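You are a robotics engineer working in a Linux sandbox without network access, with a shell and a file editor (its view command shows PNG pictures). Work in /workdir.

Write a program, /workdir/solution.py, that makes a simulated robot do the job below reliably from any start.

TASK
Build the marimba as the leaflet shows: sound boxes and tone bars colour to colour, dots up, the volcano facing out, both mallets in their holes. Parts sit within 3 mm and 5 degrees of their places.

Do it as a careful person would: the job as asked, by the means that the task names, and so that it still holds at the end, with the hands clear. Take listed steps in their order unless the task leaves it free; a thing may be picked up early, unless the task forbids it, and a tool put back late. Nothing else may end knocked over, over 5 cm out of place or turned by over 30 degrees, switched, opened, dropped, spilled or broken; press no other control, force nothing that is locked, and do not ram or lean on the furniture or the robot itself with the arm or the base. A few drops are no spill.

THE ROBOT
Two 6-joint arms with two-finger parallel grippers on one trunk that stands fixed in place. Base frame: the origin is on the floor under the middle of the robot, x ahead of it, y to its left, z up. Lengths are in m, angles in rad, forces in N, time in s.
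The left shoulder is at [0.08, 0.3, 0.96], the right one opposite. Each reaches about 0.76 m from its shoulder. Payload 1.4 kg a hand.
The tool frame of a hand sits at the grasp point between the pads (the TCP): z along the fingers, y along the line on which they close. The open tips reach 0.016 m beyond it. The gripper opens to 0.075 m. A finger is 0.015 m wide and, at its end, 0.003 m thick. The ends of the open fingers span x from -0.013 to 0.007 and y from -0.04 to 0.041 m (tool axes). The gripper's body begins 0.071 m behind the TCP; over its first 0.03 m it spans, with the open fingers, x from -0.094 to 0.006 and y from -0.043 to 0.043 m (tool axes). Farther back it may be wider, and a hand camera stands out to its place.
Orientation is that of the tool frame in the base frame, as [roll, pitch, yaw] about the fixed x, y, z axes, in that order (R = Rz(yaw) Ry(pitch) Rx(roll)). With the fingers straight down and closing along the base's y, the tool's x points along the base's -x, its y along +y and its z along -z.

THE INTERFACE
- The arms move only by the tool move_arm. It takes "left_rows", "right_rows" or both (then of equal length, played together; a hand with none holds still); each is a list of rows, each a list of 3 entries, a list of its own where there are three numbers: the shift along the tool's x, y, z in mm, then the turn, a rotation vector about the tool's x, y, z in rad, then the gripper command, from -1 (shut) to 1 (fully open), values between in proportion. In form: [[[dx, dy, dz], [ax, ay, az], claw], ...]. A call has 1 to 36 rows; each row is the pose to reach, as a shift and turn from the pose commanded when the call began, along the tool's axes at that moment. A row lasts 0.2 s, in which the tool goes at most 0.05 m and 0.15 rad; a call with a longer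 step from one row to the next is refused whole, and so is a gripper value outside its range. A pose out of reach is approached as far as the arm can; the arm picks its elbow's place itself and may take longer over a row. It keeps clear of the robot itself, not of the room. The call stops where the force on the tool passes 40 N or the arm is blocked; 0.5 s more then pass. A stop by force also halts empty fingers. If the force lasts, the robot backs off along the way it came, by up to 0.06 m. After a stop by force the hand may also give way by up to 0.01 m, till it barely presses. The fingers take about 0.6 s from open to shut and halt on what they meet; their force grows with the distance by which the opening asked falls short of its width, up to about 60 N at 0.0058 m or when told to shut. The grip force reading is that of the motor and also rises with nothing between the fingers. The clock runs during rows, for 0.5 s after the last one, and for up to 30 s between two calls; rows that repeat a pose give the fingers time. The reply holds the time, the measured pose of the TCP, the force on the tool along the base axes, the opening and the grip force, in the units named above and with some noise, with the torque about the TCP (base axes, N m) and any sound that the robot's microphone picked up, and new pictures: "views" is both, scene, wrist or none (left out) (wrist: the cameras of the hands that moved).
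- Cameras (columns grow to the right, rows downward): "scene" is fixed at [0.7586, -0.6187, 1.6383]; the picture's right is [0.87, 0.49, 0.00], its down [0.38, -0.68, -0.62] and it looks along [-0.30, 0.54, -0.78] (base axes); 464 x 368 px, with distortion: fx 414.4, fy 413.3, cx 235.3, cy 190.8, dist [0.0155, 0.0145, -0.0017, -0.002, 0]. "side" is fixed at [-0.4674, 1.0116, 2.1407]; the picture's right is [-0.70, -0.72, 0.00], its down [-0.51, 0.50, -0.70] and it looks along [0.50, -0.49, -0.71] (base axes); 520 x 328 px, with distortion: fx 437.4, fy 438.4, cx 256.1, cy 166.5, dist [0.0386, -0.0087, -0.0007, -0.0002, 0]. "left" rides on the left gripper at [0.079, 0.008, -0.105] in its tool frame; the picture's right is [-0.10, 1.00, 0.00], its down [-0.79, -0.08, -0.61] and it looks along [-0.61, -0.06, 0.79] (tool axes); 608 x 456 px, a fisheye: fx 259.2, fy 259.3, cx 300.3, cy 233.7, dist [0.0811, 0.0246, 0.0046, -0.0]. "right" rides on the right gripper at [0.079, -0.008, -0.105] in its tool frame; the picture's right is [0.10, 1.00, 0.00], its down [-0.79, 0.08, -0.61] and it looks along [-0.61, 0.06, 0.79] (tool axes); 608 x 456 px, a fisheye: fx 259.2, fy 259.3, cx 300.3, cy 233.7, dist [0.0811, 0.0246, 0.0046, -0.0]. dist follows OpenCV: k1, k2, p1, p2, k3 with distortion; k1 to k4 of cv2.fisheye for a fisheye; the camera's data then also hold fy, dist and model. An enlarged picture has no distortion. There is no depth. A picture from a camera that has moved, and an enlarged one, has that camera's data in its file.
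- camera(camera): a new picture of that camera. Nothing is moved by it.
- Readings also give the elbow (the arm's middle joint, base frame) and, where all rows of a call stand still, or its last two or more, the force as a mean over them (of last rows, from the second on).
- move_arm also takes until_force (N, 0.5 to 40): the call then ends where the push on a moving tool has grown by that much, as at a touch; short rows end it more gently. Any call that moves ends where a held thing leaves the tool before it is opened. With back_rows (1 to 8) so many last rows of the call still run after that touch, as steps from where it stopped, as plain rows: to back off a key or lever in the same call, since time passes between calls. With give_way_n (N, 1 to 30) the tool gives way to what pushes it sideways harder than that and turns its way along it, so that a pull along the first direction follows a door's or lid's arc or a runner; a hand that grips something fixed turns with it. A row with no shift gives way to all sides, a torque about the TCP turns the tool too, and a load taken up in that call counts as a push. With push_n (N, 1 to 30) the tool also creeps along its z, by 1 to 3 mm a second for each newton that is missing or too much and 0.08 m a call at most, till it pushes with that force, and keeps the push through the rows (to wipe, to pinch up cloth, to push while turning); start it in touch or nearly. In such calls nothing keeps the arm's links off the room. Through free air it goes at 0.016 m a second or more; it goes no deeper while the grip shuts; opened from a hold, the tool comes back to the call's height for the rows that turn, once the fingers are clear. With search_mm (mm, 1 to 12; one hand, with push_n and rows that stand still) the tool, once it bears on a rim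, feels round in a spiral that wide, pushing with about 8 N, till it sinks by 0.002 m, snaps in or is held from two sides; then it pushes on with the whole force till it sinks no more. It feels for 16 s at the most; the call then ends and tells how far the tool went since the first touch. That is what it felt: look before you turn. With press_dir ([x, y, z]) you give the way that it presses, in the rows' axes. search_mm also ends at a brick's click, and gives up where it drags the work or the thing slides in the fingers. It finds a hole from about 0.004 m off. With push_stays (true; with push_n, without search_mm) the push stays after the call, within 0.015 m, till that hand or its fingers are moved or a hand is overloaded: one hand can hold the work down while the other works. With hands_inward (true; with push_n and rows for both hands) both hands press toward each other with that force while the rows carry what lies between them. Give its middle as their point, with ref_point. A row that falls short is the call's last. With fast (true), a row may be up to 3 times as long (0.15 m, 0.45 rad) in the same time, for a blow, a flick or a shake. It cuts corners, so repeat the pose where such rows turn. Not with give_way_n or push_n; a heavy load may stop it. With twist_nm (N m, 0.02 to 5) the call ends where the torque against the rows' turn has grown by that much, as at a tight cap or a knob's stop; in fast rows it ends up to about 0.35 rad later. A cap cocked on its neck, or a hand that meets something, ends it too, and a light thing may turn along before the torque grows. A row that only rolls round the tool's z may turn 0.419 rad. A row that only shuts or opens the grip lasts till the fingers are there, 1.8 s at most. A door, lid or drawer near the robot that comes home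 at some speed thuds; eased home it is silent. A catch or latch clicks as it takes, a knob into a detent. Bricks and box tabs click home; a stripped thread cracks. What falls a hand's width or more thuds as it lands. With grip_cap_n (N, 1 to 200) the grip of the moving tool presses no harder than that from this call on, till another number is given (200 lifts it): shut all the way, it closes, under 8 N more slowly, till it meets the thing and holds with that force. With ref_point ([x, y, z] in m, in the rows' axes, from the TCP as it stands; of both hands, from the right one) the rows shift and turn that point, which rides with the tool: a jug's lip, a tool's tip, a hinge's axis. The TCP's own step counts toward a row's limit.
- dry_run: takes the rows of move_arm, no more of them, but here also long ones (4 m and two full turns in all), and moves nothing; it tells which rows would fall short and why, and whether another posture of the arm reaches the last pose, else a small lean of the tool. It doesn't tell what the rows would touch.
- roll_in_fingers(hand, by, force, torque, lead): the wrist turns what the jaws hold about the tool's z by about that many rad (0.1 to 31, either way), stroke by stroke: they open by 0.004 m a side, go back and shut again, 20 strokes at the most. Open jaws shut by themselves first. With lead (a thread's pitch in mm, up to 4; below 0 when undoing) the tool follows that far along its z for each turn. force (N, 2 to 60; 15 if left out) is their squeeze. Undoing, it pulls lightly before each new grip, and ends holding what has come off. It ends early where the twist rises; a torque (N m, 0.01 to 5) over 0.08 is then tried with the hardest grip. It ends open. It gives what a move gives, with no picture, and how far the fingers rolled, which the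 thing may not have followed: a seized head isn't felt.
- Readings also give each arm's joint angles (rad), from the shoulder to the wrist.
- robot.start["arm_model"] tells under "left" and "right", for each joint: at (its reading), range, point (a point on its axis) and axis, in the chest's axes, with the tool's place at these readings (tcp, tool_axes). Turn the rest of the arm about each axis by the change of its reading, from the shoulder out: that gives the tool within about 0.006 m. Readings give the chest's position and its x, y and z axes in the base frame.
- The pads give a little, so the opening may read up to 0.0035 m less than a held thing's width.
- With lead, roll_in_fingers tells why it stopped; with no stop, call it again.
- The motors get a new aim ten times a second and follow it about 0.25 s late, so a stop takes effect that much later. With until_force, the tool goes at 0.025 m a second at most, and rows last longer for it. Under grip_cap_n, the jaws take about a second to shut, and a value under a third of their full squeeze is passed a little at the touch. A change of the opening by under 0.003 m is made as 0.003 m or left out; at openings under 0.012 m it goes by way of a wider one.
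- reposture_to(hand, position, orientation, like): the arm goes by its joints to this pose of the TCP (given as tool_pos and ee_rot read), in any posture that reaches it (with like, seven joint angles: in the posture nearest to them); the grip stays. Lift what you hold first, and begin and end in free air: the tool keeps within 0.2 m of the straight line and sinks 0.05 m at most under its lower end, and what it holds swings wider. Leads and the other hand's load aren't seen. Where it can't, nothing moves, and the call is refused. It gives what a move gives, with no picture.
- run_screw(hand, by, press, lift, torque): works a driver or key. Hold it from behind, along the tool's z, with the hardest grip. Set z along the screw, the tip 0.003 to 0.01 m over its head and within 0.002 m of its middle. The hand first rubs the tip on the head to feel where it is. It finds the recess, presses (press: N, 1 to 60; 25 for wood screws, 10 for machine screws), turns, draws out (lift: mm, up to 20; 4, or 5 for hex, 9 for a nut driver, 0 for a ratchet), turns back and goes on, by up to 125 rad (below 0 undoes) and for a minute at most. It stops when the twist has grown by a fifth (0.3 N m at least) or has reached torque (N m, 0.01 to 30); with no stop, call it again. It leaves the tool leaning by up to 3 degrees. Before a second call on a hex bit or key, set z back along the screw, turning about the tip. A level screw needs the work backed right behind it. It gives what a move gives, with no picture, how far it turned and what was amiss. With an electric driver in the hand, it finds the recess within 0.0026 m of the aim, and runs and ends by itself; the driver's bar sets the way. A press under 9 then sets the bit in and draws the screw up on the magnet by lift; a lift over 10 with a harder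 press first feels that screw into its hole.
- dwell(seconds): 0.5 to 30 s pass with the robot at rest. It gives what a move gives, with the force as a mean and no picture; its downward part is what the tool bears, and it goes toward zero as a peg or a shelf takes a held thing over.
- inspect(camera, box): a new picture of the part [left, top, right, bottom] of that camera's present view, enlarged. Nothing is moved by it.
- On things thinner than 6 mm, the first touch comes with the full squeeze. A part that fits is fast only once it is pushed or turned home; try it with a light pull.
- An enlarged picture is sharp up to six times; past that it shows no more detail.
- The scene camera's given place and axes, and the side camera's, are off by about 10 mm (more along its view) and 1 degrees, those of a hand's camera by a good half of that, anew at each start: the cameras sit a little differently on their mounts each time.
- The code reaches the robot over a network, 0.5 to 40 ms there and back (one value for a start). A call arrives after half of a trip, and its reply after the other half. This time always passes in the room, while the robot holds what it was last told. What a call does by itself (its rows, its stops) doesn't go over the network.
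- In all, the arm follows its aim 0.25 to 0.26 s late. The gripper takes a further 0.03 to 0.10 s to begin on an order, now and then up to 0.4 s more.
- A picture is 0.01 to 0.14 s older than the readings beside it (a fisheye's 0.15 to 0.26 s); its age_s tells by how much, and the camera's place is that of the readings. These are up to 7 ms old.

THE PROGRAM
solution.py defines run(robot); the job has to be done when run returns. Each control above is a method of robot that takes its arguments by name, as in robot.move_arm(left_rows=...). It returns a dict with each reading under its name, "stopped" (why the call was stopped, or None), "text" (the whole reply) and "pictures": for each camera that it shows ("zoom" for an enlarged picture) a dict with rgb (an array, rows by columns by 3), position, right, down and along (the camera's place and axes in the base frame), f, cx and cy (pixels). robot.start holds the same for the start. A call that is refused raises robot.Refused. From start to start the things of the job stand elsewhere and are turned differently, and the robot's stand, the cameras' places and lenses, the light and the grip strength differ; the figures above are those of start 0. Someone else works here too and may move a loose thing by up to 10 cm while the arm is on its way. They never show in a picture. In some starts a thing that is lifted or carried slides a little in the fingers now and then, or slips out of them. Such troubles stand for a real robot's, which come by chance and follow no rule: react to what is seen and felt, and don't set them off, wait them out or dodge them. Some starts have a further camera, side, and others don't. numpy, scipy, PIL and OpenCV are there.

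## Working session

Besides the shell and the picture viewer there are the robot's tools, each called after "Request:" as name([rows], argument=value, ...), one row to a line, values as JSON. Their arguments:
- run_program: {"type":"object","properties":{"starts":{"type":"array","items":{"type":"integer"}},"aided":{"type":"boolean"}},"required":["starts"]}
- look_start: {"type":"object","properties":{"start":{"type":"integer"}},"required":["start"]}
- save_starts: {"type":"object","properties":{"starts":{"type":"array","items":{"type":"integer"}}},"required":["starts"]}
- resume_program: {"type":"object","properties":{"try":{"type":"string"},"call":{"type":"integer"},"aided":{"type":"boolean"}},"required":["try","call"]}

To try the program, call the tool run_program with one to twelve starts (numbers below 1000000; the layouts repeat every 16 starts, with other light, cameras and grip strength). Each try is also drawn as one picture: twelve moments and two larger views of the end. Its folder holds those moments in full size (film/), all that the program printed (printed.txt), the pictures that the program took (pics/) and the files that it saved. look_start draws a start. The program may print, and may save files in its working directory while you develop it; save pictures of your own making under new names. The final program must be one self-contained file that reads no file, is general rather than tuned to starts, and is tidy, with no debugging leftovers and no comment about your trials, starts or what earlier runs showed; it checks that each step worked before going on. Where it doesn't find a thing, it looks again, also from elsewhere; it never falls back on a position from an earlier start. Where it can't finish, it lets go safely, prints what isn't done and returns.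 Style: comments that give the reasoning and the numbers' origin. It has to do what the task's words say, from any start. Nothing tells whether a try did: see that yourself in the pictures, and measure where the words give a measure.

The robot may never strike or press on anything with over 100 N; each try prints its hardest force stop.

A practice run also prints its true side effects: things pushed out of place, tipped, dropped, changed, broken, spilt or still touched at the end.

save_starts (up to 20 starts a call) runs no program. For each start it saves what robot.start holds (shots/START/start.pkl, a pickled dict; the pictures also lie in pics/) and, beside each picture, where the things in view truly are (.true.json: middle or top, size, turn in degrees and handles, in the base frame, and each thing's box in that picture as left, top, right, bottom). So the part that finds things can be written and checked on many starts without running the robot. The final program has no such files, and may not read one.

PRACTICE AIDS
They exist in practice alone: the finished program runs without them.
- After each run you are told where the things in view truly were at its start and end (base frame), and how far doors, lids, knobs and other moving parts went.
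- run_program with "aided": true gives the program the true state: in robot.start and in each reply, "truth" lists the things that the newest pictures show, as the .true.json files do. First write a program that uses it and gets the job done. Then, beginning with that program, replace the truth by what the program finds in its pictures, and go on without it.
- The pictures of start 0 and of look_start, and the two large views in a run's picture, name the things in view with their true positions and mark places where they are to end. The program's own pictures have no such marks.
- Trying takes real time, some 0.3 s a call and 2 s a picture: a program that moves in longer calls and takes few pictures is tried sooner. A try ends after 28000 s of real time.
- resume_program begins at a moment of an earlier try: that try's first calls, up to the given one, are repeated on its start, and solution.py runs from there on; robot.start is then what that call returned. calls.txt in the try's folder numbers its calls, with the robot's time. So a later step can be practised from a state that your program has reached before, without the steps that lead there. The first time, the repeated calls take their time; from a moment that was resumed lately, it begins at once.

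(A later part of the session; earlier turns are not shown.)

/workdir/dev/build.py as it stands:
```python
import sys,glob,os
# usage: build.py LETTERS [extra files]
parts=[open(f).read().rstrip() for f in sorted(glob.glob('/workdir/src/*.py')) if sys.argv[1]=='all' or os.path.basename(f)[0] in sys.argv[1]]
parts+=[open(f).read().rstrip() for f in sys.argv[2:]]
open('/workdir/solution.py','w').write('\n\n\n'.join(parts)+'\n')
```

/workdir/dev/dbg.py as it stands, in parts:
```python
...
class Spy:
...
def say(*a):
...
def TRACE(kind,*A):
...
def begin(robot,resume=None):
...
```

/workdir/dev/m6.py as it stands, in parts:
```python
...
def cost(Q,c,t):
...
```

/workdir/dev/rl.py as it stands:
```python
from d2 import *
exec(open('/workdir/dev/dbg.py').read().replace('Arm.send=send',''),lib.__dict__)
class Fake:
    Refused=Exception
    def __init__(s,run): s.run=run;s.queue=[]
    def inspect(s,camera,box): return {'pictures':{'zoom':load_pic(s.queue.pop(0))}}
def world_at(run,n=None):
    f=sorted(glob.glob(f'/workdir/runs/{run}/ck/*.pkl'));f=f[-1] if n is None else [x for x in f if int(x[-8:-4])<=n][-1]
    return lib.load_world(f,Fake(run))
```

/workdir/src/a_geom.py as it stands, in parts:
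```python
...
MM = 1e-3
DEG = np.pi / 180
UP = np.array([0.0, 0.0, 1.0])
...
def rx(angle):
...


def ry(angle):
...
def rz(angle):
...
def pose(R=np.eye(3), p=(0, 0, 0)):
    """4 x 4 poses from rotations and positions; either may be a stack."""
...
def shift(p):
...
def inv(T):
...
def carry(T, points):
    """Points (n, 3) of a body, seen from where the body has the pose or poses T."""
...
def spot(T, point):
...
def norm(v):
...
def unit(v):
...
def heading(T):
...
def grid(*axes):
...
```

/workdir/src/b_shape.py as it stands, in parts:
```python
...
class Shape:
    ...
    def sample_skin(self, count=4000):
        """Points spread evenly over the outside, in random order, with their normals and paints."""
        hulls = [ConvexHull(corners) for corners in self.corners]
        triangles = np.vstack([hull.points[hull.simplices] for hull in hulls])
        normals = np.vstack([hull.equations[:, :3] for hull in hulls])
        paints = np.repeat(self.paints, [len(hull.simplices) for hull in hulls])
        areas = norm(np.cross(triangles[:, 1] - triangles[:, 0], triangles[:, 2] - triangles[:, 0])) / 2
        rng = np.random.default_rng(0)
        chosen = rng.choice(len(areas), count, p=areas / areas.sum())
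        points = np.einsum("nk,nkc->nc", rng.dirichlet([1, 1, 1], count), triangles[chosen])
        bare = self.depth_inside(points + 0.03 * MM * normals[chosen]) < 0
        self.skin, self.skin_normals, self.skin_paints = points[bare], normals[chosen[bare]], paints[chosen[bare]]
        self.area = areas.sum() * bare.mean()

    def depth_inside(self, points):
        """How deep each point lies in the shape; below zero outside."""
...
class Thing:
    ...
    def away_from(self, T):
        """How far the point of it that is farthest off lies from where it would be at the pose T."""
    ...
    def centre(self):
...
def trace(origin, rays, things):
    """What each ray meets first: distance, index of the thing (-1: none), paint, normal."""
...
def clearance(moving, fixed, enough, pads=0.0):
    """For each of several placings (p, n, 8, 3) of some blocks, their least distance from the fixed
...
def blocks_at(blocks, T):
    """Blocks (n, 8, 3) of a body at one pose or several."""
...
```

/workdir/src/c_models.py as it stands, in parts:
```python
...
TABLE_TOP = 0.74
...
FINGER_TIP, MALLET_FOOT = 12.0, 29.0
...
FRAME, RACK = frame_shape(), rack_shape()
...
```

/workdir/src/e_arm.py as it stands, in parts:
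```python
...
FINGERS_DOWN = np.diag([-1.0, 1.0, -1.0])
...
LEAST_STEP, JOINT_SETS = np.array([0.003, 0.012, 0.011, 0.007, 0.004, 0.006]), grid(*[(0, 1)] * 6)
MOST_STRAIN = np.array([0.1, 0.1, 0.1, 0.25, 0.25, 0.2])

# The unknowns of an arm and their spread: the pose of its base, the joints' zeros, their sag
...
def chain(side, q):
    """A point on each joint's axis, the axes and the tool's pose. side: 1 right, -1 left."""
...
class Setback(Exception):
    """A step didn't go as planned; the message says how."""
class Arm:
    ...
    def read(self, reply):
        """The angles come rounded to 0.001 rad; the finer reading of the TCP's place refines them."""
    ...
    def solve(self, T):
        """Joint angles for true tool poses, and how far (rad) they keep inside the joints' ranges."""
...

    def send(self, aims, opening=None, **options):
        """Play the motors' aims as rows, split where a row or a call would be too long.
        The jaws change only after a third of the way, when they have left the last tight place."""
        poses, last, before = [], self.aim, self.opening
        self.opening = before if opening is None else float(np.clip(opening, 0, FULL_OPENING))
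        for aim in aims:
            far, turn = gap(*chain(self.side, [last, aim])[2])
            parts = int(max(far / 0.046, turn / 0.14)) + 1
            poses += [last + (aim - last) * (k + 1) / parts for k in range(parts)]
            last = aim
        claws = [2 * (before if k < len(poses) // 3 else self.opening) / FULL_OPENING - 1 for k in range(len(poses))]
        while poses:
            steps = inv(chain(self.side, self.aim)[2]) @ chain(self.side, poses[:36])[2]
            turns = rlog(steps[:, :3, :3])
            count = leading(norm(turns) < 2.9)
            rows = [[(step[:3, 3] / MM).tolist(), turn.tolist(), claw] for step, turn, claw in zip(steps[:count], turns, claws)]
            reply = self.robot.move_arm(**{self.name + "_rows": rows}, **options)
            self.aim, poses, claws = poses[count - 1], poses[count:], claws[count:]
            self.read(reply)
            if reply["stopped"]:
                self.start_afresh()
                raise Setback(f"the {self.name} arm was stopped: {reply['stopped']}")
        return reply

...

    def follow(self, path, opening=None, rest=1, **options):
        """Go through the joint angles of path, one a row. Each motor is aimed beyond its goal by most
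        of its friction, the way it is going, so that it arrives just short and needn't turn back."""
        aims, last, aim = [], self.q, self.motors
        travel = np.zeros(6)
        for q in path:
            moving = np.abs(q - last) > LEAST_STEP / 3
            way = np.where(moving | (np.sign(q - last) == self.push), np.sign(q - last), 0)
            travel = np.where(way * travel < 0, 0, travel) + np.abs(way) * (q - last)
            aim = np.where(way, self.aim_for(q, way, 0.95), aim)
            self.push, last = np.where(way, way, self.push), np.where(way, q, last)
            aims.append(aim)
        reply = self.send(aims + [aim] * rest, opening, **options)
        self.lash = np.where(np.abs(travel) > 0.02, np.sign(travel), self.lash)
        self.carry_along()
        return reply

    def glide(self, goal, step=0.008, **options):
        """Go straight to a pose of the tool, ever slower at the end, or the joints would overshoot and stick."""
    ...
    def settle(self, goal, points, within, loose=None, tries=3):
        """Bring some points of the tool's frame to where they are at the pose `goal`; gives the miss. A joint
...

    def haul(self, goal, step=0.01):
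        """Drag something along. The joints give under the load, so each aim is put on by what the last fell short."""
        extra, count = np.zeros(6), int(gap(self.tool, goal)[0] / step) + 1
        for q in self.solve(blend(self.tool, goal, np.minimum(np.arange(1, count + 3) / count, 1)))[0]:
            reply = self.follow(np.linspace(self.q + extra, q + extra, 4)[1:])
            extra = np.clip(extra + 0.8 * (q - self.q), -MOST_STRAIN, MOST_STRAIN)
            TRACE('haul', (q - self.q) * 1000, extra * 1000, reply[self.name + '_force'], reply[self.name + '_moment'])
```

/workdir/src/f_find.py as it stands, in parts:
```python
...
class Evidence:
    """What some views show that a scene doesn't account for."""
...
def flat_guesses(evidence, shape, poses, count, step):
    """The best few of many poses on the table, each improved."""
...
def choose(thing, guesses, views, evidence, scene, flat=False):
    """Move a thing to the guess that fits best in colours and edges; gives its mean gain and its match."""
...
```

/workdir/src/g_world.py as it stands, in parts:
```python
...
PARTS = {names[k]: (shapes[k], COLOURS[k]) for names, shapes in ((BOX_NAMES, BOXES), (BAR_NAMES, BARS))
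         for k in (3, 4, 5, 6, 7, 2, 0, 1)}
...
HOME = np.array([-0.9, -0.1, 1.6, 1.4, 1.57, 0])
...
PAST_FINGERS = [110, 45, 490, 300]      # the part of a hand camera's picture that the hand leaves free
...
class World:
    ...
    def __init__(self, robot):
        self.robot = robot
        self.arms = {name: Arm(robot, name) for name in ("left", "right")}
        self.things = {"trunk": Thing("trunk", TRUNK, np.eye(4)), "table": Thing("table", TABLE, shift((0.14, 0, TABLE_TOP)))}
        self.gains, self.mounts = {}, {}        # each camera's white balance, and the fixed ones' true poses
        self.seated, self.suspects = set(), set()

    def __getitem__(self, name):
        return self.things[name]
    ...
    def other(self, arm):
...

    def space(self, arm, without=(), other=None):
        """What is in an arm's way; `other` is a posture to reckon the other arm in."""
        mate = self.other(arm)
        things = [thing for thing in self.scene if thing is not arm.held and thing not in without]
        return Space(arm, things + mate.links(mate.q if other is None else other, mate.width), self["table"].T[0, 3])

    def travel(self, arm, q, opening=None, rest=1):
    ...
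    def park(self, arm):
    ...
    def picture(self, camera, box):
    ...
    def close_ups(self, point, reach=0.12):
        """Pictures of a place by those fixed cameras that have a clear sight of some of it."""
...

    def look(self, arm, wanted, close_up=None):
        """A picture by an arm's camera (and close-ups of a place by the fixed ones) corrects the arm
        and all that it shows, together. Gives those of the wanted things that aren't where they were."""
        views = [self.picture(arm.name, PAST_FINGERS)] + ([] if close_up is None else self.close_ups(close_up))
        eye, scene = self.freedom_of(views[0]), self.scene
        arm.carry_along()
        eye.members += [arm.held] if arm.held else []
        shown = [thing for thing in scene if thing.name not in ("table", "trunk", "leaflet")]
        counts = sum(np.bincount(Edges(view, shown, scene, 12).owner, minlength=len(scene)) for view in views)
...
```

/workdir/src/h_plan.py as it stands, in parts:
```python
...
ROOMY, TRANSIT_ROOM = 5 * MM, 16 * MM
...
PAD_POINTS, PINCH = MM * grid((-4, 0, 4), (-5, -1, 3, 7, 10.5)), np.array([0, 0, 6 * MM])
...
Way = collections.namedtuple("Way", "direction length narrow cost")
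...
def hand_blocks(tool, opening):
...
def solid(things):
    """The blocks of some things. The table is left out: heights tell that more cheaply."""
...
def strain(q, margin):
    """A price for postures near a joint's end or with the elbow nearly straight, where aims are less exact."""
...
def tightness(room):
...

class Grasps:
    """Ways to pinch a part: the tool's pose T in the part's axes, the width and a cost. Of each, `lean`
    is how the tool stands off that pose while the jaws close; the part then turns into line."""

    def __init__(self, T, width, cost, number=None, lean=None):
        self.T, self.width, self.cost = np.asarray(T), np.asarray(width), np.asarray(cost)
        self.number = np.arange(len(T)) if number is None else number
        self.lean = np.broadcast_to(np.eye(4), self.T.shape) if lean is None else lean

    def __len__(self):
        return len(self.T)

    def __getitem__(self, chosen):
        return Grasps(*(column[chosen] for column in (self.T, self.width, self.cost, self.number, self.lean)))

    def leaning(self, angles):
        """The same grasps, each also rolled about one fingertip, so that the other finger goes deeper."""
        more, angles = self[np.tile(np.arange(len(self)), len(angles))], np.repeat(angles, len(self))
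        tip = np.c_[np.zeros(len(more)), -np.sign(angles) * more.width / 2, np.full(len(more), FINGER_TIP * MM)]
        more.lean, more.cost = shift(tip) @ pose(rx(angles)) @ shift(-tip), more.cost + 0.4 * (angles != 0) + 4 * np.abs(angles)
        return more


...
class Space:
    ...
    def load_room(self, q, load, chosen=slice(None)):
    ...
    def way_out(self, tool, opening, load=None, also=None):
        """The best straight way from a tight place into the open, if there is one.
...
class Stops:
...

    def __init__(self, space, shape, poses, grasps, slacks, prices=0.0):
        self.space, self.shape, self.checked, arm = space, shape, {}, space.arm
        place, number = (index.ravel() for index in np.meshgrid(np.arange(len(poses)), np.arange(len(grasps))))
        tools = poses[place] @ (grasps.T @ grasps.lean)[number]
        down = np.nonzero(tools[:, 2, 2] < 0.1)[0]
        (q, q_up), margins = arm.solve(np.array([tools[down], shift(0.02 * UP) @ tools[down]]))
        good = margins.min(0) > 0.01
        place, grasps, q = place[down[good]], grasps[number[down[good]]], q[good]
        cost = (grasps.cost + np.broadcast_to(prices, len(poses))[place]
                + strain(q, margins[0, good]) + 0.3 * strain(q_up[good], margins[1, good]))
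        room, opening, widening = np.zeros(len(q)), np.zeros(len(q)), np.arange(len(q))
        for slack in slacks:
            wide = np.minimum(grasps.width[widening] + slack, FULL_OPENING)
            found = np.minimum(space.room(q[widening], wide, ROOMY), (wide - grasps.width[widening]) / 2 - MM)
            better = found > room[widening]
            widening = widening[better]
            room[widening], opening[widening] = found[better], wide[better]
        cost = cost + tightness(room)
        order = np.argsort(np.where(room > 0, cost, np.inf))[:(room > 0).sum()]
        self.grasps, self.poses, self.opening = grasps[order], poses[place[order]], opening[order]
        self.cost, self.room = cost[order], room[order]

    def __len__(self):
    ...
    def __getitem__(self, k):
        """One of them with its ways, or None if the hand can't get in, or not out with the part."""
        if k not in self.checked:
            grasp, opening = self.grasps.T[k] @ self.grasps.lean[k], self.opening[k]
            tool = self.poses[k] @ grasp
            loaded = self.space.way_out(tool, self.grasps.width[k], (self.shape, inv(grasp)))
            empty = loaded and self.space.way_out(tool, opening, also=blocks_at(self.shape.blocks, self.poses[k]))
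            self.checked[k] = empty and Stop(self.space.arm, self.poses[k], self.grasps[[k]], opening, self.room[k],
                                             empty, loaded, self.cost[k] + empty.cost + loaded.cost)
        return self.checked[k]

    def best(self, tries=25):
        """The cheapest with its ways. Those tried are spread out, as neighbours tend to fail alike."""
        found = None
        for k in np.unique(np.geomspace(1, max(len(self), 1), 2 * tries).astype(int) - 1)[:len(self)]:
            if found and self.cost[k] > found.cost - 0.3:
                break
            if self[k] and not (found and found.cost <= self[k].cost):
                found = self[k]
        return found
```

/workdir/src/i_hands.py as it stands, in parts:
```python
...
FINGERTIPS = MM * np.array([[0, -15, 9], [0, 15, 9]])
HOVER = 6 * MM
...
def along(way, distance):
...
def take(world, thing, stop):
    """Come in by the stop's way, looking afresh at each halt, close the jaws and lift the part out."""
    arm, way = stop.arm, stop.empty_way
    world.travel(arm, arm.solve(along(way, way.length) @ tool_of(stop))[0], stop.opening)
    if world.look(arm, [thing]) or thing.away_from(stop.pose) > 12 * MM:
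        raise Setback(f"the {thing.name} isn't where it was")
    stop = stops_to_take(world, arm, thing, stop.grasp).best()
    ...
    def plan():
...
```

```bash
cd /workdir && export OMP_NUM_THREADS=1 && cp -r src src_ctx5 && python - <<'E'
import re
def sub(f,a,b):
    s=open(f).read();assert s.count(a)==1,(f,a,s.count(a));open(f,'w').write(s.replace(a,b))
f='src/e_arm.py'
sub(f,"MOST_STRAIN = np.array([0.1, 0.1, 0.1, 0.25, 0.25, 0.2])\n","STIFFNESS = np.array([80, 80, 80, 10, 10, 10])      # N m / rad, from the force readings against the lag\n")
sub(f,'''    def follow(self, path, opening=None, rest=1, **options):
        """Go through the joint angles of path, one a row. Each motor is aimed beyond its goal by most
        of its friction, the way it is going, so that it arrives just short and needn't turn back."""
''','''    def follow(self, path, opening=None, rest=1, force=(0, 0, 0)):
        """Go through the joint angles of path, one a row. Each motor is aimed beyond its goal by most
        of its friction, the way it is going, so that it arrives just short and needn't turn back;
        and by what it gives when the fingertips exert `force`."""
''')
sub(f,'''            aims.append(aim)
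        reply = self.send(aims + [aim] * rest, opening, **options)
''','''            joints, axes, tool = chain(self.side, q)
            aims.append(aim + np.cross(axes, tool[:3, 3] - joints) @ force / STIFFNESS)
        reply = self.send(aims + aims[-1:] * rest, opening)
''')
s=open(f).read();s=s[:s.index("    def haul(")]+'''    def haul(self, move, press):
        """Push something over the table, or drag it while bearing down on it with `press` N. The drag is taken
        to be half the press, then corrected by how far the hand stays behind: it gives 6 mm for each newton."""
        force = -press * UP
        if press:
            self.glide(shift(-3 * MM * UP) @ self.tool, force=force)
        start, count, force = self.tool, int(norm(move) / 0.013) + 1, force + 0.5 * press * unit(move)
        for share in np.minimum(np.arange(1, count + 4) / count, 1):
            goal = shift(share * move) @ start
            reply = self.follow(np.linspace(self.q, self.solve(goal)[0], 4)[1:], force=force)
            miss = (goal - self.tool)[:3, 3]
            TRACE('haul', miss * 1000, force, reply[self.name + '_force'])
            force = np.append(np.clip(force + 130 * miss, -12, 12)[:2], -press)
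            if miss[2] > 8 * MM or (share == 1 and miss @ unit(move) < 3 * MM):
                break
        return (self.tool - start)[:3, 3] * [1, 1, 0]
'''
s=s.replace("def send(self, aims, opening=None, **options):","def send(self, aims, opening=None):").replace('''"_rows": rows}, **options)''','''"_rows": rows})''')
open(f,'w').write(s)
f='src/h_plan.py'
sub(f,'''class Grasps:
''','''def traits(tools):
    """Numbers in which poses of the tool that work much alike lie within 1 of each other."""
    return np.concatenate([spot(tools, PINCH) / 0.012, tools[..., :3, 1] / 0.5, tools[..., :3, 2] / 0.3], -1)


def assorted(tools, costs, count):
    """The index of some poses: the cheapest, then again and again the cheapest of those unlike the chosen."""
    marks, costs, chosen = traits(tools), np.array(costs, float), []
    while len(chosen) < min(count, len(costs)) and np.isfinite(costs.min()):
        chosen.append(costs.argmin())
        unlike = norm(marks - marks[chosen[-1]])
        costs += np.where(unlike < 0.7, np.inf, np.exp(-unlike ** 2 / 6))
    return np.array(chosen, int)


class Grasps:
''')
sub(f,'''    def __init__(self, space, shape, poses, grasps, slacks, prices=0.0):
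        self.space, self.shape, self.checked, arm = space, shape, {}, space.arm
''','''    def __init__(self, space, shape, poses, grasps, slacks, prices=0.0, lifts=True):
        self.space, self.shape, self.lifts, self.checked, arm = space, shape, lifts, {}, space.arm
''')
sub(f,'''        self.grasps, self.poses, self.opening = grasps[order], poses[place[order]], opening[order]
        self.cost, self.room = cost[order], room[order]
''','''        self.grasps, self.place, self.opening = grasps[order], place[order], opening[order]
        self.poses, self.cost, self.room = poses[self.place], cost[order], room[order]
''')
sub(f,'''            loaded = self.space.way_out(tool, self.grasps.width[k], (self.shape, inv(grasp)))
''','''            loaded = self.space.way_out(tool, self.grasps.width[k], (self.shape, inv(grasp))) if self.lifts else Way(UP, 0, 0, 0)
''')
s=open(f).read();s=s[:s.index("    def best(self")]+'''    def some(self, count):
        """A few unlike each other, with their ways: neighbours tend to fail alike."""
        return [self[k] for k in assorted(self.poses @ self.grasps.T, self.cost, count) if self[k]]

    def best(self, count=25):
        return min(self.some(count), key=lambda stop: stop.cost, default=None)
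'''
open(f,'w').write(s)
E
cat > src/j_nudge.py <<'E'
# ======================================================================================
# Nudging: what the fingers can't get round is first dragged or pushed to where they can
# ======================================================================================

# Attitudes of the tool against the arm's plane: leaning outward, leaning sideways, and rolled.
STANCES = np.array([ry(-out) @ rx(aside) @ rz(roll) @ FINGERS_DOWN for out, aside, roll in
                    DEG * grid((-20, 0, 15, 28, 38, 46, 54, 62), (0, -18, 18, -36, 36), (0, -45, 45, -85, 85, -108, 108))])
SHUT_TIPS = MM * grid((-4.6, 6), (-3, 3), [FINGER_TIP])
STROKES = MM * np.array([8, 16, 26, 38, 52, 68, 86, 106, 128])
# The pads grip about twice as well as the table does, so a press of a few times a part's weight takes it along.
PRESS = 3.5

# The tool's pose at the start, the touched point in the thing's axes, its move, and the thing's pose after that.
Nudge = collections.namedtuple("Nudge", "arm tool point move press end")


def touches(thing, draggable):
    """Points near the middle and the ends of a thing's top and side faces, in its own axes, with their normals."""
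    found, shape = [], thing.shape
    top = carry(thing.T, shape.hull)[:, 2].max()
    for block in shape.blocks[:2 if thing.name in PARTS else None].reshape(-1, 2, 2, 2, 3):
        for face in (block[0], block[1], block[:, 0], block[:, 1], block[:, :, 0], block[:, :, 1]):
            middle, spans = face.mean((0, 1)), [(face[1] - face[0]).mean(0) / 2, (face[:, 1] - face[:, 0]).mean(0) / 2]
            normal = unit(np.cross(*spans))
            normal *= np.sign(normal @ (middle - block.mean((0, 1, 2))))
            long = max(spans, key=lambda span: norm(thing.T[:2, :3] @ span))
            for share in (0, -1, 1) if norm(thing.T[:2, :3] @ long) > 0.024 else (0,):
                point, rise = middle + share * (long - 0.009 * unit(long)), thing.T[2, :3] @ normal
                height = spot(thing.T, point)[2]
                if abs(rise) < 0.3 and height > TABLE_TOP + 5 * MM or draggable and rise > 0.8 and height > top - 0.025:
                    found.append((point, normal))
    return [(point, normal) for point, normal in found if shape.depth_inside([point + 3 * MM * normal])[0] < 0]


def towed(thing, T, point, ways, lengths):
    """The poses (ways, lengths) of a thing whose point is moved in straight lines. It swings in behind
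    that point like a trailer: at the rate at which the rubbing of all its underside is least."""
    hitch, outline = spot(T, point), carry(T, thing.shape.hull)[:, :2]
    lever = (spot(T, thing.shape.middle) - hitch) * [1, 1, 0]
    rate = norm(lever) / (lever @ lever + norm(outline - (hitch + lever)[:2]).max() ** 2)
    before = np.arctan2(np.cross(-ways, lever)[:, 2], -ways @ lever)[:, None]
    turn = 2 * np.arctan(np.tan(before / 2) * np.exp(-rate * lengths)) - before
    return pose(rz(turn), hitch + ways[:, None] * lengths[:, None]) @ shift(-hitch) @ T


class Nudges:
    """A best-first search for strokes that bring a thing, and the things that ride on it, to a pose for which
    `worth` gives a finite price. An arm that holds a bar rakes with its far end; others use their shut fingers."""

    def __init__(self, world, group, worth, arms):
        self.world, self.thing, self.worth = world, group[0], worth
        self.blocks = blocks_at(solid(group), inv(self.thing.T))
        self.spaces = [world.space(arm, group, HOME) for arm in arms]
        self.touches = touches(self.thing, self.thing.name != "frame")
        # Loose parts on the table may be shoved along, at a price, unless they lie near its edge.
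        self.edge = world["table"].T[0, 3]
        others = [thing for thing in world.scene if thing not in group and not world.holder(thing)]
        loose = [thing for thing in others if thing.name in PARTS and thing.centre[2] < TABLE_TOP + 0.03
                 and thing.centre[0] > self.edge + 0.07]
        self.firm, self.loose = solid([thing for thing in others if thing not in loose]), solid(loose + [world["trunk"]])

    def stances(self, space, T, point, normal):
        """The best few poses of the tool for touching a point, with their prices."""
        arm, place, side = space.arm, spot(T, point), T[:3, :3] @ normal * [1, 1, 0]
        R = rz(np.arctan2(place[1] + 0.3 * arm.side, place[0] - 0.06)) @ STANCES
        tips = (carry(arm.hold, arm.held.shape.hull) if arm.held else SHUT_TIPS) @ np.swapaxes(R, 1, 2)
        lowest = tips[..., 2].min(1, keepdims=True)
        weights = np.exp((lowest - tips[..., 2]) / (2 * MM))
        tools = pose(R, place - np.c_[np.einsum("nk,nkc->nc", weights, tips[..., :2]) / weights.sum(1)[:, None], lowest])
        own, pushes = blocks_at(self.blocks, T), norm(side) > 0.8
        q, margin = arm.solve(tools)
        tools = tools[margin > -0.2]
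        if pushes:
            # The tip starts so far off the side that what is above it clears the thing's top edge.
            gaps = np.arange(6, 50, 5) * MM
            trials = (shift(np.outer(gaps, side))[:, None] @ tools).reshape(-1, 4, 4)
            front = blocks_at(arm.held.shape.blocks, trials @ arm.hold) if arm.held else hand_blocks(trials, 0.0)[:, :8]
            clear = (clearance(front, own, 5 * MM) > 4 * MM).reshape(len(gaps), -1)
            tools = trials.reshape(len(gaps), -1, 4, 4)[clear.argmax(0), np.arange(len(tools))][clear.any(0)]
        elif arm.held:
            tools = tools[:0]
        q, margin = arm.solve(shift(np.outer([3 * MM, 30 * MM], UP))[:, None] @ tools)
        good = margin.min(0) > 0.02
        tools, q, margin = tools[good], q[:, good], margin[0, good]
        room = np.minimum(self.room(space, q[0], own), self.room(space, q[1]))
        prices = np.where(room > 0, tightness(room / 2) + strain(q[0], margin) + 0.7 * (1 + tools[:, 2, 2]), np.inf)
        chosen = assorted(tools, prices, 3)
        return tools[chosen], prices[chosen]

    @staticmethod
    def room(space, q, also=None):
        room = space.room(q, space.arm.width if space.arm.held else 0.0, 2 * ROOMY, also)
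        return np.minimum(room, space.load_room(q, space.arm.load)) if space.arm.held and len(q) else room

    def strokes(self, T):
        """Every stroke that can be made with the thing at this pose, and its price."""
        at_first = [clearance(blocks_at(self.blocks, T[None]), blocks, MM)[0] for blocks in (self.firm, self.loose)]
        nearest = min(spot(T, self.thing.shape.middle)[0] - MM, self.edge + 0.025)
        for point, normal in self.touches:
            stances = [(space, *self.stances(space, T, point, normal)) for space in self.spaces]
            if not any(len(tools) for _, tools, _ in stances):
                continue
            inward = -T[:3, :3] @ normal
            pushes = abs(inward[2]) < 0.6
            angles = (np.arctan2(inward[1], inward[0]) + np.array([0, -20, 20]) * DEG if pushes
                      else heading(self.world["rack" if "rack" in self.world.things else "frame"].T) + np.arange(16) * np.pi / 8)
            ways = rz(angles)[..., 0]
            ends = towed(self.thing, T, point, ways, STROKES)
            firm, loose = (np.maximum(min(first, 0) - clearance(blocks_at(self.blocks, ends.reshape(-1, 4, 4)), blocks, MM), 0)
                           .reshape(ends.shape[:2]) for first, blocks in zip(at_first, (self.firm, self.loose)))
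            fine = (firm < 2.5 * MM) & (spot(ends, self.thing.shape.middle)[..., 0] > nearest)
            if pushes:
                fine &= (ends[..., :3, :3] @ -normal * ways[:, None]).sum(-1) > np.cos(35 * DEG)
            fine = np.logical_and.accumulate(fine, 1)
            price = 1 + 0.3 * pushes + STROKES / 0.15 + np.cumsum(np.minimum(loose / 0.01, 1), 1) * 0.6
            for space, tools, prices in stances:
                for tool, own_price in zip(tools, prices):
                    q, margin = space.arm.solve(shift(ways[:, None] * STROKES[:, None] + 3 * MM * UP) @ tool)
                    good, room = np.logical_and.accumulate(fine & (margin > 0.01), 1), np.zeros(fine.shape)
                    room[good] = self.room(space, q[good])
                    room = np.minimum.accumulate(room, 1)
                    for way, k in zip(*np.nonzero(room > 0)):
                        yield (price[way, k] + own_price + tightness(room[way, k]) / 2,
                               Nudge(space.arm, tool, point, ways[way] * STROKES[k], 0 if pushes else PRESS, ends[way, k]))

    def cell(self, T):
        turn = heading(T @ inv(self.thing.T)) * self.thing.shape.radius
        return tuple(np.round(np.append((spot(T, self.thing.shape.middle) - self.thing.centre)[:2], turn) / 0.009).astype(int))

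    def first(self, rounds):
        """The first stroke of the cheapest series, or None. The search is drawn to the open table before each shoulder."""
        waiting, seen, opened, best = [(0.0, 0.0, self.thing.T, None)], {self.cell(self.thing.T)}, [], (np.inf, None)
        while waiting and len(opened) < rounds:
            _, spent, T, first = waiting.pop(0)
            marks = carry(T, self.thing.shape.hull)
            if spent + 2 > best[0] or any(norm(marks - other).max() < 0.025 for other in opened):
                continue
            opened.append(marks)
            strokes, fresh = list(self.strokes(T)), []
            if strokes and not first:
                shunned = self.world.shunning(self.thing, inv(T) @ np.array([nudge.tool for _, nudge in strokes]))
                strokes = [(price + extra, nudge) for (price, nudge), extra in zip(strokes, shunned)]
            for price, nudge in sorted(strokes, key=lambda stroke: stroke[0]):
                if self.cell(nudge.end) not in seen:
                    seen.add(self.cell(nudge.end))
                    fresh.append((spent + price, nudge.end, first or nudge))
            for (total, end, start), worth in zip(fresh, self.worth(np.array([end for _, end, _ in fresh])) if fresh else ()):
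                if total + worth < best[0]:
                    best = total + worth, start
                x, y, _ = spot(end, self.thing.shape.middle)
                waiting.append((total + np.hypot(x - 0.4, abs(y) - 0.4) / 0.04, total, end, start))
            waiting.sort(key=lambda entry: entry[0])
        TRACE('search', self.thing.name, len(opened), len(seen), round(best[0], 1))
        return best[1]


def nudge(world, group, plan):
    """Come down on the thing or beside it, make the stroke, and find it again."""
    arm, thing, planned = plan.arm, group[0], group[0].T
    world.attempt = thing, inv(planned) @ plan.tool
    world.park(world.other(arm))
    world.travel(arm, arm.solve(shift(0.03 * UP) @ plan.tool)[0], None if arm.held else 0.0)
    if world.look(arm, [thing], thing.centre) or thing.away_from(planned) > 10 * MM:
        raise Setback(f"the {thing.name} isn't where it was")
    tool = shift(spot(thing.T, plan.point) - spot(planned, plan.point)) @ plan.tool
    arm.glide(shift(HOVER * UP) @ tool)
    arm.settle(tool, FINGERTIPS, 2 * MM, UP)
    arm.glide(tool)
    slack = 0 if plan.press else 6 * MM
    went = arm.haul(plan.move + slack * unit(plan.move), plan.press)
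    end = towed(thing, thing.T, plan.point, unit(went[None]), np.array([max(norm(went) - slack, 0)]))[0, 0]
    arm.glide(shift(0.03 * UP - slack * unit(went)) @ arm.tool)
    change = end @ inv(thing.T)
    for member in group:
        member.T, member.doubt = change @ member.T, 4 * MM
    world.track(group, arm, norm(went) / 3 + 0.01)
E
python - <<'E'
def sub(f,a,b):
    s=open(f).read();assert s.count(a)==1,(f,a,s.count(a));open(f,'w').write(s.replace(a,b))
f='/workdir/src/g_world.py'
sub(f,'''        self.seated, self.suspects = set(), set()
''','''        self.seated, self.suspects = set(), set()
        self.attempt, self.failures = None, []  # a thing, and the tool's pose in its axes: now, and where that went wrong
''')
sub(f,'''    def space(self, arm,''','''    def holder(self, thing):
        return next((arm for arm in self.arms.values() if arm.held is thing), None)

    def shunning(self, thing, tools):
        """A price for poses of the tool, in a thing's axes, that are like those that failed on it."""
        unlike = [norm(traits(tools) - traits(tool)) for failed, tool in self.failures if failed.name == thing.name]
        return sum((1.5 * np.exp(-far ** 2 / 4) for far in unlike), np.zeros(len(tools)))

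    def space(self, arm,''')
sub(f,'''    def look(self, arm, wanted''','''    def track(self, group, arm, reach):
        """Find a thing again, with what rides on it, that has slid to within `reach` of where it is believed to be."""
        thing, scene = group[0], [other for other in self.scene if other not in group]
        views = [self.picture(arm.name, PAST_FINGERS)] + self.close_ups(thing.centre, thing.shape.radius + reach)
        lead, offsets = max(group[::-1], key=lambda member: member.shape.radius), np.linspace(-1, 1, 9)
        x, y, turn = grid(offsets * reach, offsets * reach, offsets * min(1.5 * reach / lead.shape.radius, 1)).T
        poses, before = pose(rz(turn), lead.centre + np.c_[x, y, 0 * x]) @ shift(-lead.centre) @ lead.T, lead.T
        evidence = Evidence(views, scene)
        choose(lead, [before] + flat_guesses(evidence, lead.shape, poses, 3, reach / 6), views, evidence, scene, True)
        for member in group:
            member.T = member.T if member is lead else lead.T @ inv(before) @ member.T
        if self.look(arm, group[:1], thing.centre):
            raise Setback(f"the {thing.name} isn't where it should have slid to")

    def look(self, arm, wanted''')
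E
cat > dev/y3.py <<'E'
def force_nudge(w,group,goal,press,arms=None):
    t=group[0];T0=t.T.copy();N=Nudges(w,group,None,arms or list(w.arms.values()))
    S=[(p*.2+norm(carry(n.end,t.shape.hull)-carry(goal,t.shape.hull)).mean()/.01,n) for p,n in N.strokes(t.T) if bool(n.press)==press]
    if not S: say('none',t.name);return
    c,n=min(S,key=lambda s:s[0]);say('NUDGE',t.name,n.arm.name,'point',n.point*1000,'move',n.move*1000,'press',n.press,f'tilt {np.degrees(np.arccos(-n.tool[2,2])):.0f}')
    try: nudge(w,group,n)
    except Setback as e: say('SETBACK',e)
    d=lambda T:np.append((spot(T,t.shape.middle)-spot(T0,t.shape.middle))[:2]*1000,heading(T@inv(T0))/DEG)
    say('RESULT',t.name,'planned',d(n.end),'got',d(t.T))
def moved(t,x,y,a=0): return pose(rz(a*DEG),t.centre+[x,y,0])@shift(-t.centre)@t.T
def run(robot):
    w=begin(robot,'/workdir/runs/011_start7/ck/0052.pkl');w.failures=[];L,R=w.arms.values()
    t=w['teal bar'];force_nudge(w,[t],moved(t,0,.07),True);force_nudge(w,[t],moved(t,-.03,0,-25),True);force_nudge(w,[t],moved(t,0.02,0.0,15),False)
    t=w['green box'];force_nudge(w,[t],moved(t,0,.04),True)
    t=w['red box'];force_nudge(w,[t],moved(t,0.02,-.02),True);force_nudge(w,[t],moved(t,0.03,-.0),False)
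    t=w['stand'];force_nudge(w,[t,w['panel']],moved(t,0.02,0.03,20),True);force_nudge(w,[t,w['panel']],moved(t,0.05,0.),False)
    t=w['frame'];force_nudge(w,[t],moved(t,0.065,0),False)
    for a in (L,R): w.park(a)
    print('\n'.join(l[:150] for l in LOG if 'look' not in l and 'haul' not in l))
E
cat > dev/t.py <<'E'
from rl import *
exec(open('dev/y3.py').read(),lib.__dict__)
lib.SPY=lib.Spy.__new__(lib.Spy);lib.say=print
w=world_at('011_start7',52);w.failures=[]
def nudge(w,g,n):
    c=n.end@inv(g[0].T)
    for m in g: m.T=c@m.T
lib.nudge=nudge;lib.begin=lambda *a:w;w.park=lambda a:0
t=time.time();lib.run(None);print(time.time()-t)
E
python dev/t.py
```

```text
NUDGE teal bar left point [0. 0. 6.] move [-0.7 68.   0. ] press 3.5 tilt 28
RESULT teal bar planned [-0.7 68.  -0. ] got [-0.7 68.  -0. ]
NUDGE teal bar left point [  0. -68.   6.] move [-52.   -0.5   0. ] press 3.5 tilt 28
RESULT teal bar planned [-31.   -5.2 -18.2] got [-31.   -5.2 -18.2]
NUDGE teal bar left point [-15. -68.   0.] move [ 35.3 -14.    0. ] press 0 tilt 44
RESULT teal bar planned [20.6 -6.4 13.7] got [20.6 -6.4 13.7]
NUDGE green box left point [ 14.    0.  -20.5] move [-0.4 38.   0. ] press 3.5 tilt 0
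RESULT green box planned [-0.3 38.   0.1] got [-0.3 38.   0.1]
NUDGE red box right point [14.  0.  0.] move [ 18.6 -18.2   0. ] press 3.5 tilt 15
RESULT red box planned [ 18.6 -18.2  -0. ] got [ 18.6 -18.2  -0. ]
NUDGE red box right point [  0.   18.4 -31. ] move [23.9 10.2  0. ] press 0 tilt 20
RESULT red box planned [22.5  6.2 -6.7] got [22.5  6.2 -6.7]
NUDGE stand left point [ 40.5 -11.   24.6] move [26.6 27.1  0. ] press 3.5 tilt 44
RESULT stand planned [20.3 28.9  8.9] got [20.3 28.9  8.9]
NUDGE stand left point [ 0.   4.8 15.3] move [51.9  3.4  0. ] press 0 tilt 23
RESULT stand planned [51.9  3.4 -0. ] got [51.9  3.4  0. ]
NUDGE frame right point [ 23.   40.  151.8] move [68.   0.9  0. ] press 0 tilt 23
RESULT frame planned [67.9  0.3  0.7] got [67.9  0.3  0.7]

27.391448974609375
```

```bash
cd /workdir && export OMP_NUM_THREADS=1 && cat > dev/sub.py <<'E'
def sub(f,a,b):
    f=f if '/' in f else __import__('glob').glob(f'/workdir/src/{f}_*.py')[0]
    s=open(f).read();assert s.count(a)==1,(f,a[:60],s.count(a));open(f,'w').write(s.replace(a,b))
def cut(f,a,b,new):
    "replace from the start of a up to the start of b (or the end)"
    f=f if '/' in f else __import__('glob').glob(f'/workdir/src/{f}_*.py')[0]
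    s=open(f).read();assert s.count(a)==1,(f,a[:60],s.count(a));i=s.index(a);j=s.index(b,i+1) if b else len(s);open(f,'w').write(s[:i]+new+s[j:])
E
PYTHONPATH=dev python - <<'E'
from sub import *
sub('j','''def touches(thing, draggable):
    """Points near the middle and the ends of a thing's top and side faces, in its own axes, with their normals."""
    found, shape = [], thing.shape
    top = carry(thing.T, shape.hull)[:, 2].max()
    for block in shape.blocks[:2 if thing.name in PARTS else None].reshape(-1, 2, 2, 2, 3):
''','''def touches(group):
    """Free points near the middle and the ends of the top and side faces of the first of some things,
    in its own axes, with their normals. The frame is too heavy to be dragged by its top."""
    found, thing, shape = [], group[0], group[0].shape
    top, blocks = carry(thing.T, shape.hull)[:, 2].max(), shape.blocks[:2 if thing.name in PARTS else None]
    for block in blocks[np.ptp(blocks, axis=1).max(1) > 0.025].reshape(-1, 2, 2, 2, 3):
''')
sub('j',"or draggable and rise > 0.8","or shape is not FRAME and rise > 0.8")
sub('j','''    return [(point, normal) for point, normal in found if shape.depth_inside([point + 3 * MM * normal])[0] < 0]
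''','''    return [(point, normal) for point, normal in found
            if trace(spot(thing.T, point + 0.04 * normal), -(thing.T[:3, :3] @ normal)[None], group)[0][0] > 0.038]
''')
sub('j','touches(self.thing, self.thing.name != "frame")','touches(group)')
E
python dev/t.py | grep -A1 -E "NUDGE (stand|frame)"; python dev/build.py all dev/dbg.py dev/y3.py
```

```text
NUDGE stand left point [ 40.5 -11.   24.6] move [26.6 27.1  0. ] press 3.5 tilt 44
RESULT stand planned [20.3 28.9  8.9] got [20.3 28.9  8.9]
NUDGE stand left point [  0.  -17.3  15.3] move [51.9  3.4  0. ] press 0 tilt 15
RESULT stand planned [51.9  3.4  0. ] got [51.9  3.4  0. ]
NUDGE frame right point [  0.  -89.4  69.5] move [68.   0.9  0. ] press 0 tilt 0
RESULT frame planned [67.9 -0.2 -0.7] got [67.9 -0.2 -0.7]
```

Request:
resume_program(try="011_start7", call=52)

```text
start 7: the program ran to its end; ended at 289 s after 163 calls; force stops 0; side effects: none; picture: runs/013_start7/film.png
truly, at the start (base frame, m): marimba frame middle [0.418, 0.009, 0.82], turned -90.0 degrees; red sound box middle [0.339, -0.261, 0.754], turned -48.0 degrees; red dotted tone bar middle [0.408, 0.37, 0.746], turned -1.0 degrees; orange sound box middle [0.216, 0.071, 0.804], turned -90.0 degrees; orange dotted tone bar middle [0.391, -0.477, 0.746], turned 29.0 degrees; yellow sound box middle [0.304, -0.096, 0.768], turned -76.0 degrees; yellow dotted tone bar middle [0.255, 0.413, 0.746], turned 1.0 degrees; green sound box middle [0.29, 0.241, 0.754], turned -90.0 degrees; green dotted tone bar middle [0.286, -0.344, 0.746], turned 14.0 degrees; teal sound box middle [0.287, -0.014, 0.754], turned -59.0 degrees; teal dotted tone bar middle [0.672, 0.114, 0.746], turned -4.0 degrees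; blue sound box middle [0.216, -0.129, 0.79], turned -90.0 degrees; blue dotted tone bar middle [0.478, -0.3, 0.746], turned -125.0 degrees; purple sound box middle [0.334, 0.325, 0.754], turned -38.0 degrees; purple dotted tone bar middle [0.199, -0.358, 0.746], turned 14.0 degrees; pink sound box middle [0.216, -0.029, 0.783], turned -90.0 degrees
truly, at the end (base frame, m): marimba frame middle [0.459, 0.008, 0.82], turned -87.0 degrees; red sound box middle [0.373, -0.263, 0.754], turned -43.0 degrees; red dotted tone bar middle [0.408, 0.37, 0.746], turned -1.0 degrees; orange sound box middle [0.216, 0.071, 0.804], turned -90.0 degrees; orange dotted tone bar middle [0.391, -0.477, 0.746], turned 29.0 degrees; yellow sound box middle [0.304, -0.096, 0.768], turned -76.0 degrees; yellow dotted tone bar middle [0.255, 0.413, 0.746], turned 1.0 degrees; green sound box middle [0.292, 0.275, 0.754], turned -90.0 degrees; green dotted tone bar middle [0.286, -0.344, 0.746], turned 14.0 degrees; teal sound box middle [0.287, -0.014, 0.754], turned -59.0 degrees; teal dotted tone bar middle [0.673, 0.134, 0.746], turned -4.0 degrees; blue sound box middle [0.216, -0.129, 0.79], turned -90.0 degrees; blue dotted tone bar middle [0.479, -0.299, 0.746], turned -126.0 degrees; purple sound box middle [0.334, 0.325, 0.754], turned -38.0 degrees; purple dotted tone bar middle [0.199, -0.358, 0.746], turned 14.0 degrees; pink sound box middle [0.216, -0.029, 0.783], turned -90.0 degrees
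[52 t0 r0] NUDGE teal bar left point [0. 0. 6.] move [-0.7 68.   0. ] press 3.5 tilt 28
[74 t97 r40] RESULT teal bar planned [-0.7 68.  -0. ] got [ 0.6 23.9  0.9]
[74 t97 r40] NUDGE teal bar left point [  0. -68.   6.] move [-38.   -0.4   0. ] press 3.5 tilt 38
[88 t111 r66] RESULT teal bar planned [-22.2  -3.  -13.5] got [-12.6  -2.2 -12.8]
[88 t111 r66] NUDGE teal bar left point [-15. -68.   0.] move [25.1 -6.9  0. ] press 0 tilt 44
[103 t132 r95] RESULT teal bar planned [14.7 -2.4  9.3] got [12.1 -1.5 11.8]
[103 t132 r96] NUDGE green box left point [ 14.    0.  -20.5] move [-0.4 38.   0. ] press 3.5 tilt 0
[120 t152 r127] RESULT green box planned [-0.3 38.   0.1] got [ 2.3 33.1  0.3]
[120 t152 r129] NUDGE red box right point [14.  0.  0.] move [ 18.6 -18.2   0. ] press 3.5 tilt 15
[138 t174 r163] RESULT red box planned [ 18.6 -18.2  -0. ] got [ 15.5 -12.8  -0.8]
[138 t174 r164] NUDGE red box right point [ 0.  18.4  0. ] move [24.1  9.9  0. ] press 0 tilt 18
[155 t190 r192] RESULT red box planned [23.6 10.4  2.2] got [18.9 10.9  5.2]
[155 t190 r194] NUDGE stand left point [ 40.5 -11.   24.6] move [26.7 27.1  0. ] press 3.5 tilt 44
[173 t215 r241] RESULT stand planned [20.3 28.9  9. ] got [20.8 23.2  4.1]
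[173 t215 r242] NUDGE stand left point [  0.  -17.3  15.3] move [52.  -0.8  0. ] press 0 tilt 18
[191 t234 r281] RESULT stand planned [52.  -0.8  0. ] got [37.   2.6 12.4]
[191 t234 r293] NUDGE frame right point [  0.  -89.4  69.5] move [68.   0.9  0. ] press 0 tilt 0
[214 t280 r361] RESULT frame planned [67.9 -0.1 -0.7] got [42.2 -0.8  3.4]
```

```bash
cd /workdir && grep -v "look" runs/013_start7/log.txt | cut -c1-130 | sed -n '1,24p;60,100p'; grep look runs/013_start7/log.txt | cut -c1-190 | tail -12
```

```text
[52 t0 r0] NUDGE teal bar left point [0. 0. 6.] move [-0.7 68.   0. ] press 3.5 tilt 28
[62 t88 r21] haul [-0.9 -1.1 -0.9] [-0.   1.7 -3.5] [10.9, -6.2, 0.8]
[63 t89 r22] haul [-0.8 -0.9 -0.9] [-0.1  1.6 -3.5] [11.7, -5.5, 1.2]
[64 t90 r23] haul [-0.7 -3.7 -1.2] [-0.2  1.5 -3.5] [10.7, -5.1, 1.4]
[65 t92 r27] haul [-1.4  0.7 -1.3] [-0.3  1.  -3.5] [8.1, -2.7, -0.4]
[66 t93 r29] haul [-1.7 -7.8 -1. ] [-0.5  1.1 -3.5] [8.7, -3.1, 0.8]
[67 t95 r31] haul [-1.9  1.9 -1.1] [-0.7  0.1 -3.5] [8.9, -3.5, 1.3]
[74 t97 r40] RESULT teal bar planned [-0.7 68.  -0. ] got [ 0.6 23.9  0.9]
[74 t97 r40] NUDGE teal bar left point [  0. -68.   6.] move [-38.   -0.4   0. ] press 3.5 tilt 38
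[81 t106 r54] haul [ 1.7  1.8 -0.2] [-1.7 -0.  -3.5] [10.9, -4.3, 0.2]
[82 t108 r56] haul [-0.1  0.1 -0.5] [-1.5  0.2 -3.5] [10.3, -4.5, -0.7]
[83 t109 r59] haul [ 0.4 -1.1 -0.3] [-1.5  0.2 -3.5] [9.5, -2.8, 0.2]
[88 t111 r66] RESULT teal bar planned [-22.2  -3.  -13.5] got [-12.6  -2.2 -12.8]
[88 t111 r66] NUDGE teal bar left point [-15. -68.   0.] move [25.1 -6.9  0. ] press 0 tilt 44
[96 t127 r86] haul [-0.8  0.5 -1.7] [0. 0. 0.] [-11.5, 6.7, 2.1]
[97 t128 r88] haul [ 1.3  0.6 -1. ] [-0.1  0.1  0. ] [-13.1, 7.7, 1.7]
[98 t130 r89] haul [ 0.  -0.1 -2.2] [0.1 0.1 0. ] [-13.4, 7.0, 2.1]
[103 t132 r95] RESULT teal bar planned [14.7 -2.4  9.3] got [12.1 -1.5 11.8]
[103 t132 r96] NUDGE green box left point [ 14.    0.  -20.5] move [-0.4 38.   0. ] press 3.5 tilt 0
[111 t148 r115] haul [ 0.6  0.9 -0. ] [-0.   1.7 -3.5] [-2.0, -4.3, 6.6]
[112 t149 r116] haul [-3.  -1.8 -0.5] [ 0.1  1.9 -3.5] [-4.0, -2.6, 4.0]
[113 t150 r118] haul [-1.   0.3 -0.2] [-0.3  1.6 -3.5] [-4.4, -4.1, 3.7]
[120 t152 r127] RESULT green box planned [-0.3 38.   0.1] got [ 2.3 33.1  0.3]
[120 t152 r129] NUDGE red box right point [14.  0.  0.] move [ 18.6 -18.2   0. ] press 3.5 tilt 15
[107 t141 r108] look l 3 eye [-1.1 -0.3 -1.2  0.3  3.6  1.1] frame 0.79/1144 0.1; rack 0.45/268 0.5
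[120 t152 r127] look l 3 eye [ 0.2 -0.3  0.2 -0.2 -3.1 -2.4] frame 0.81/1070 0.1; rack 0.53/248 0.2
[125 t163 r141] look r 3 eye [ 1.   0.1 -1.1 -0.4  2.   1.3] frame 0.79/712 0.1; purple bar 0.48/179 0.2
[138 t174 r163] look r 3 eye [-0.4  0.3 -0.5  0.4  1.4  1.6] frame 0.73/629 0.1; purple bar 0.51/116 0.1
[142 t179 r171] look r 3 eye [ 0.1  0.3  0.2  0.5 -3.3  2.8] frame 0.78/486 0.2
[155 t190 r192] look r 3 eye [ 0.2  0.1 -0.3 -0.4 -1.6  1. ] frame 0.69/485 0.2; rack 0.55/153 0.2; purple bar 0.53/142 0.2
[160 t203 r216] look l 3 eye [-0.2 -0.9  0.  -2.   4.9  1.2] frame 0.80/1101 0.5
[173 t215 r241] look l 3 eye [-0.2 -0.6 -0.4 -0.2  3.3  0. ] frame 0.80/1037 0.3; stand 0.52/215 1.1
[177 t221 r255] look l 3 eye [-0.   0.3 -0.3  0.1 -0.9 -1.8] frame 0.79/1063 0.1
[191 t234 r281] look l 3 eye [ 0.4 -0.4 -0.5 -1.3 -0.4 -1.5] frame 0.80/870 0.1
[196 t261 r327] look r 3 eye [-0.1 -0.6  0.6 -0.9  1.9  1.1] frame 0.85/1158 0.1; rack 0.33/147 0.6; purple box 0.52/56 0.1
[214 t280 r360] look r 3 eye [-0.3  0.6 -0.7  3.5 -0.6 -0.5] frame 0.86/1136 0.5; rack 0.23/96 0.5; pink box 0.49/45 0.3
```

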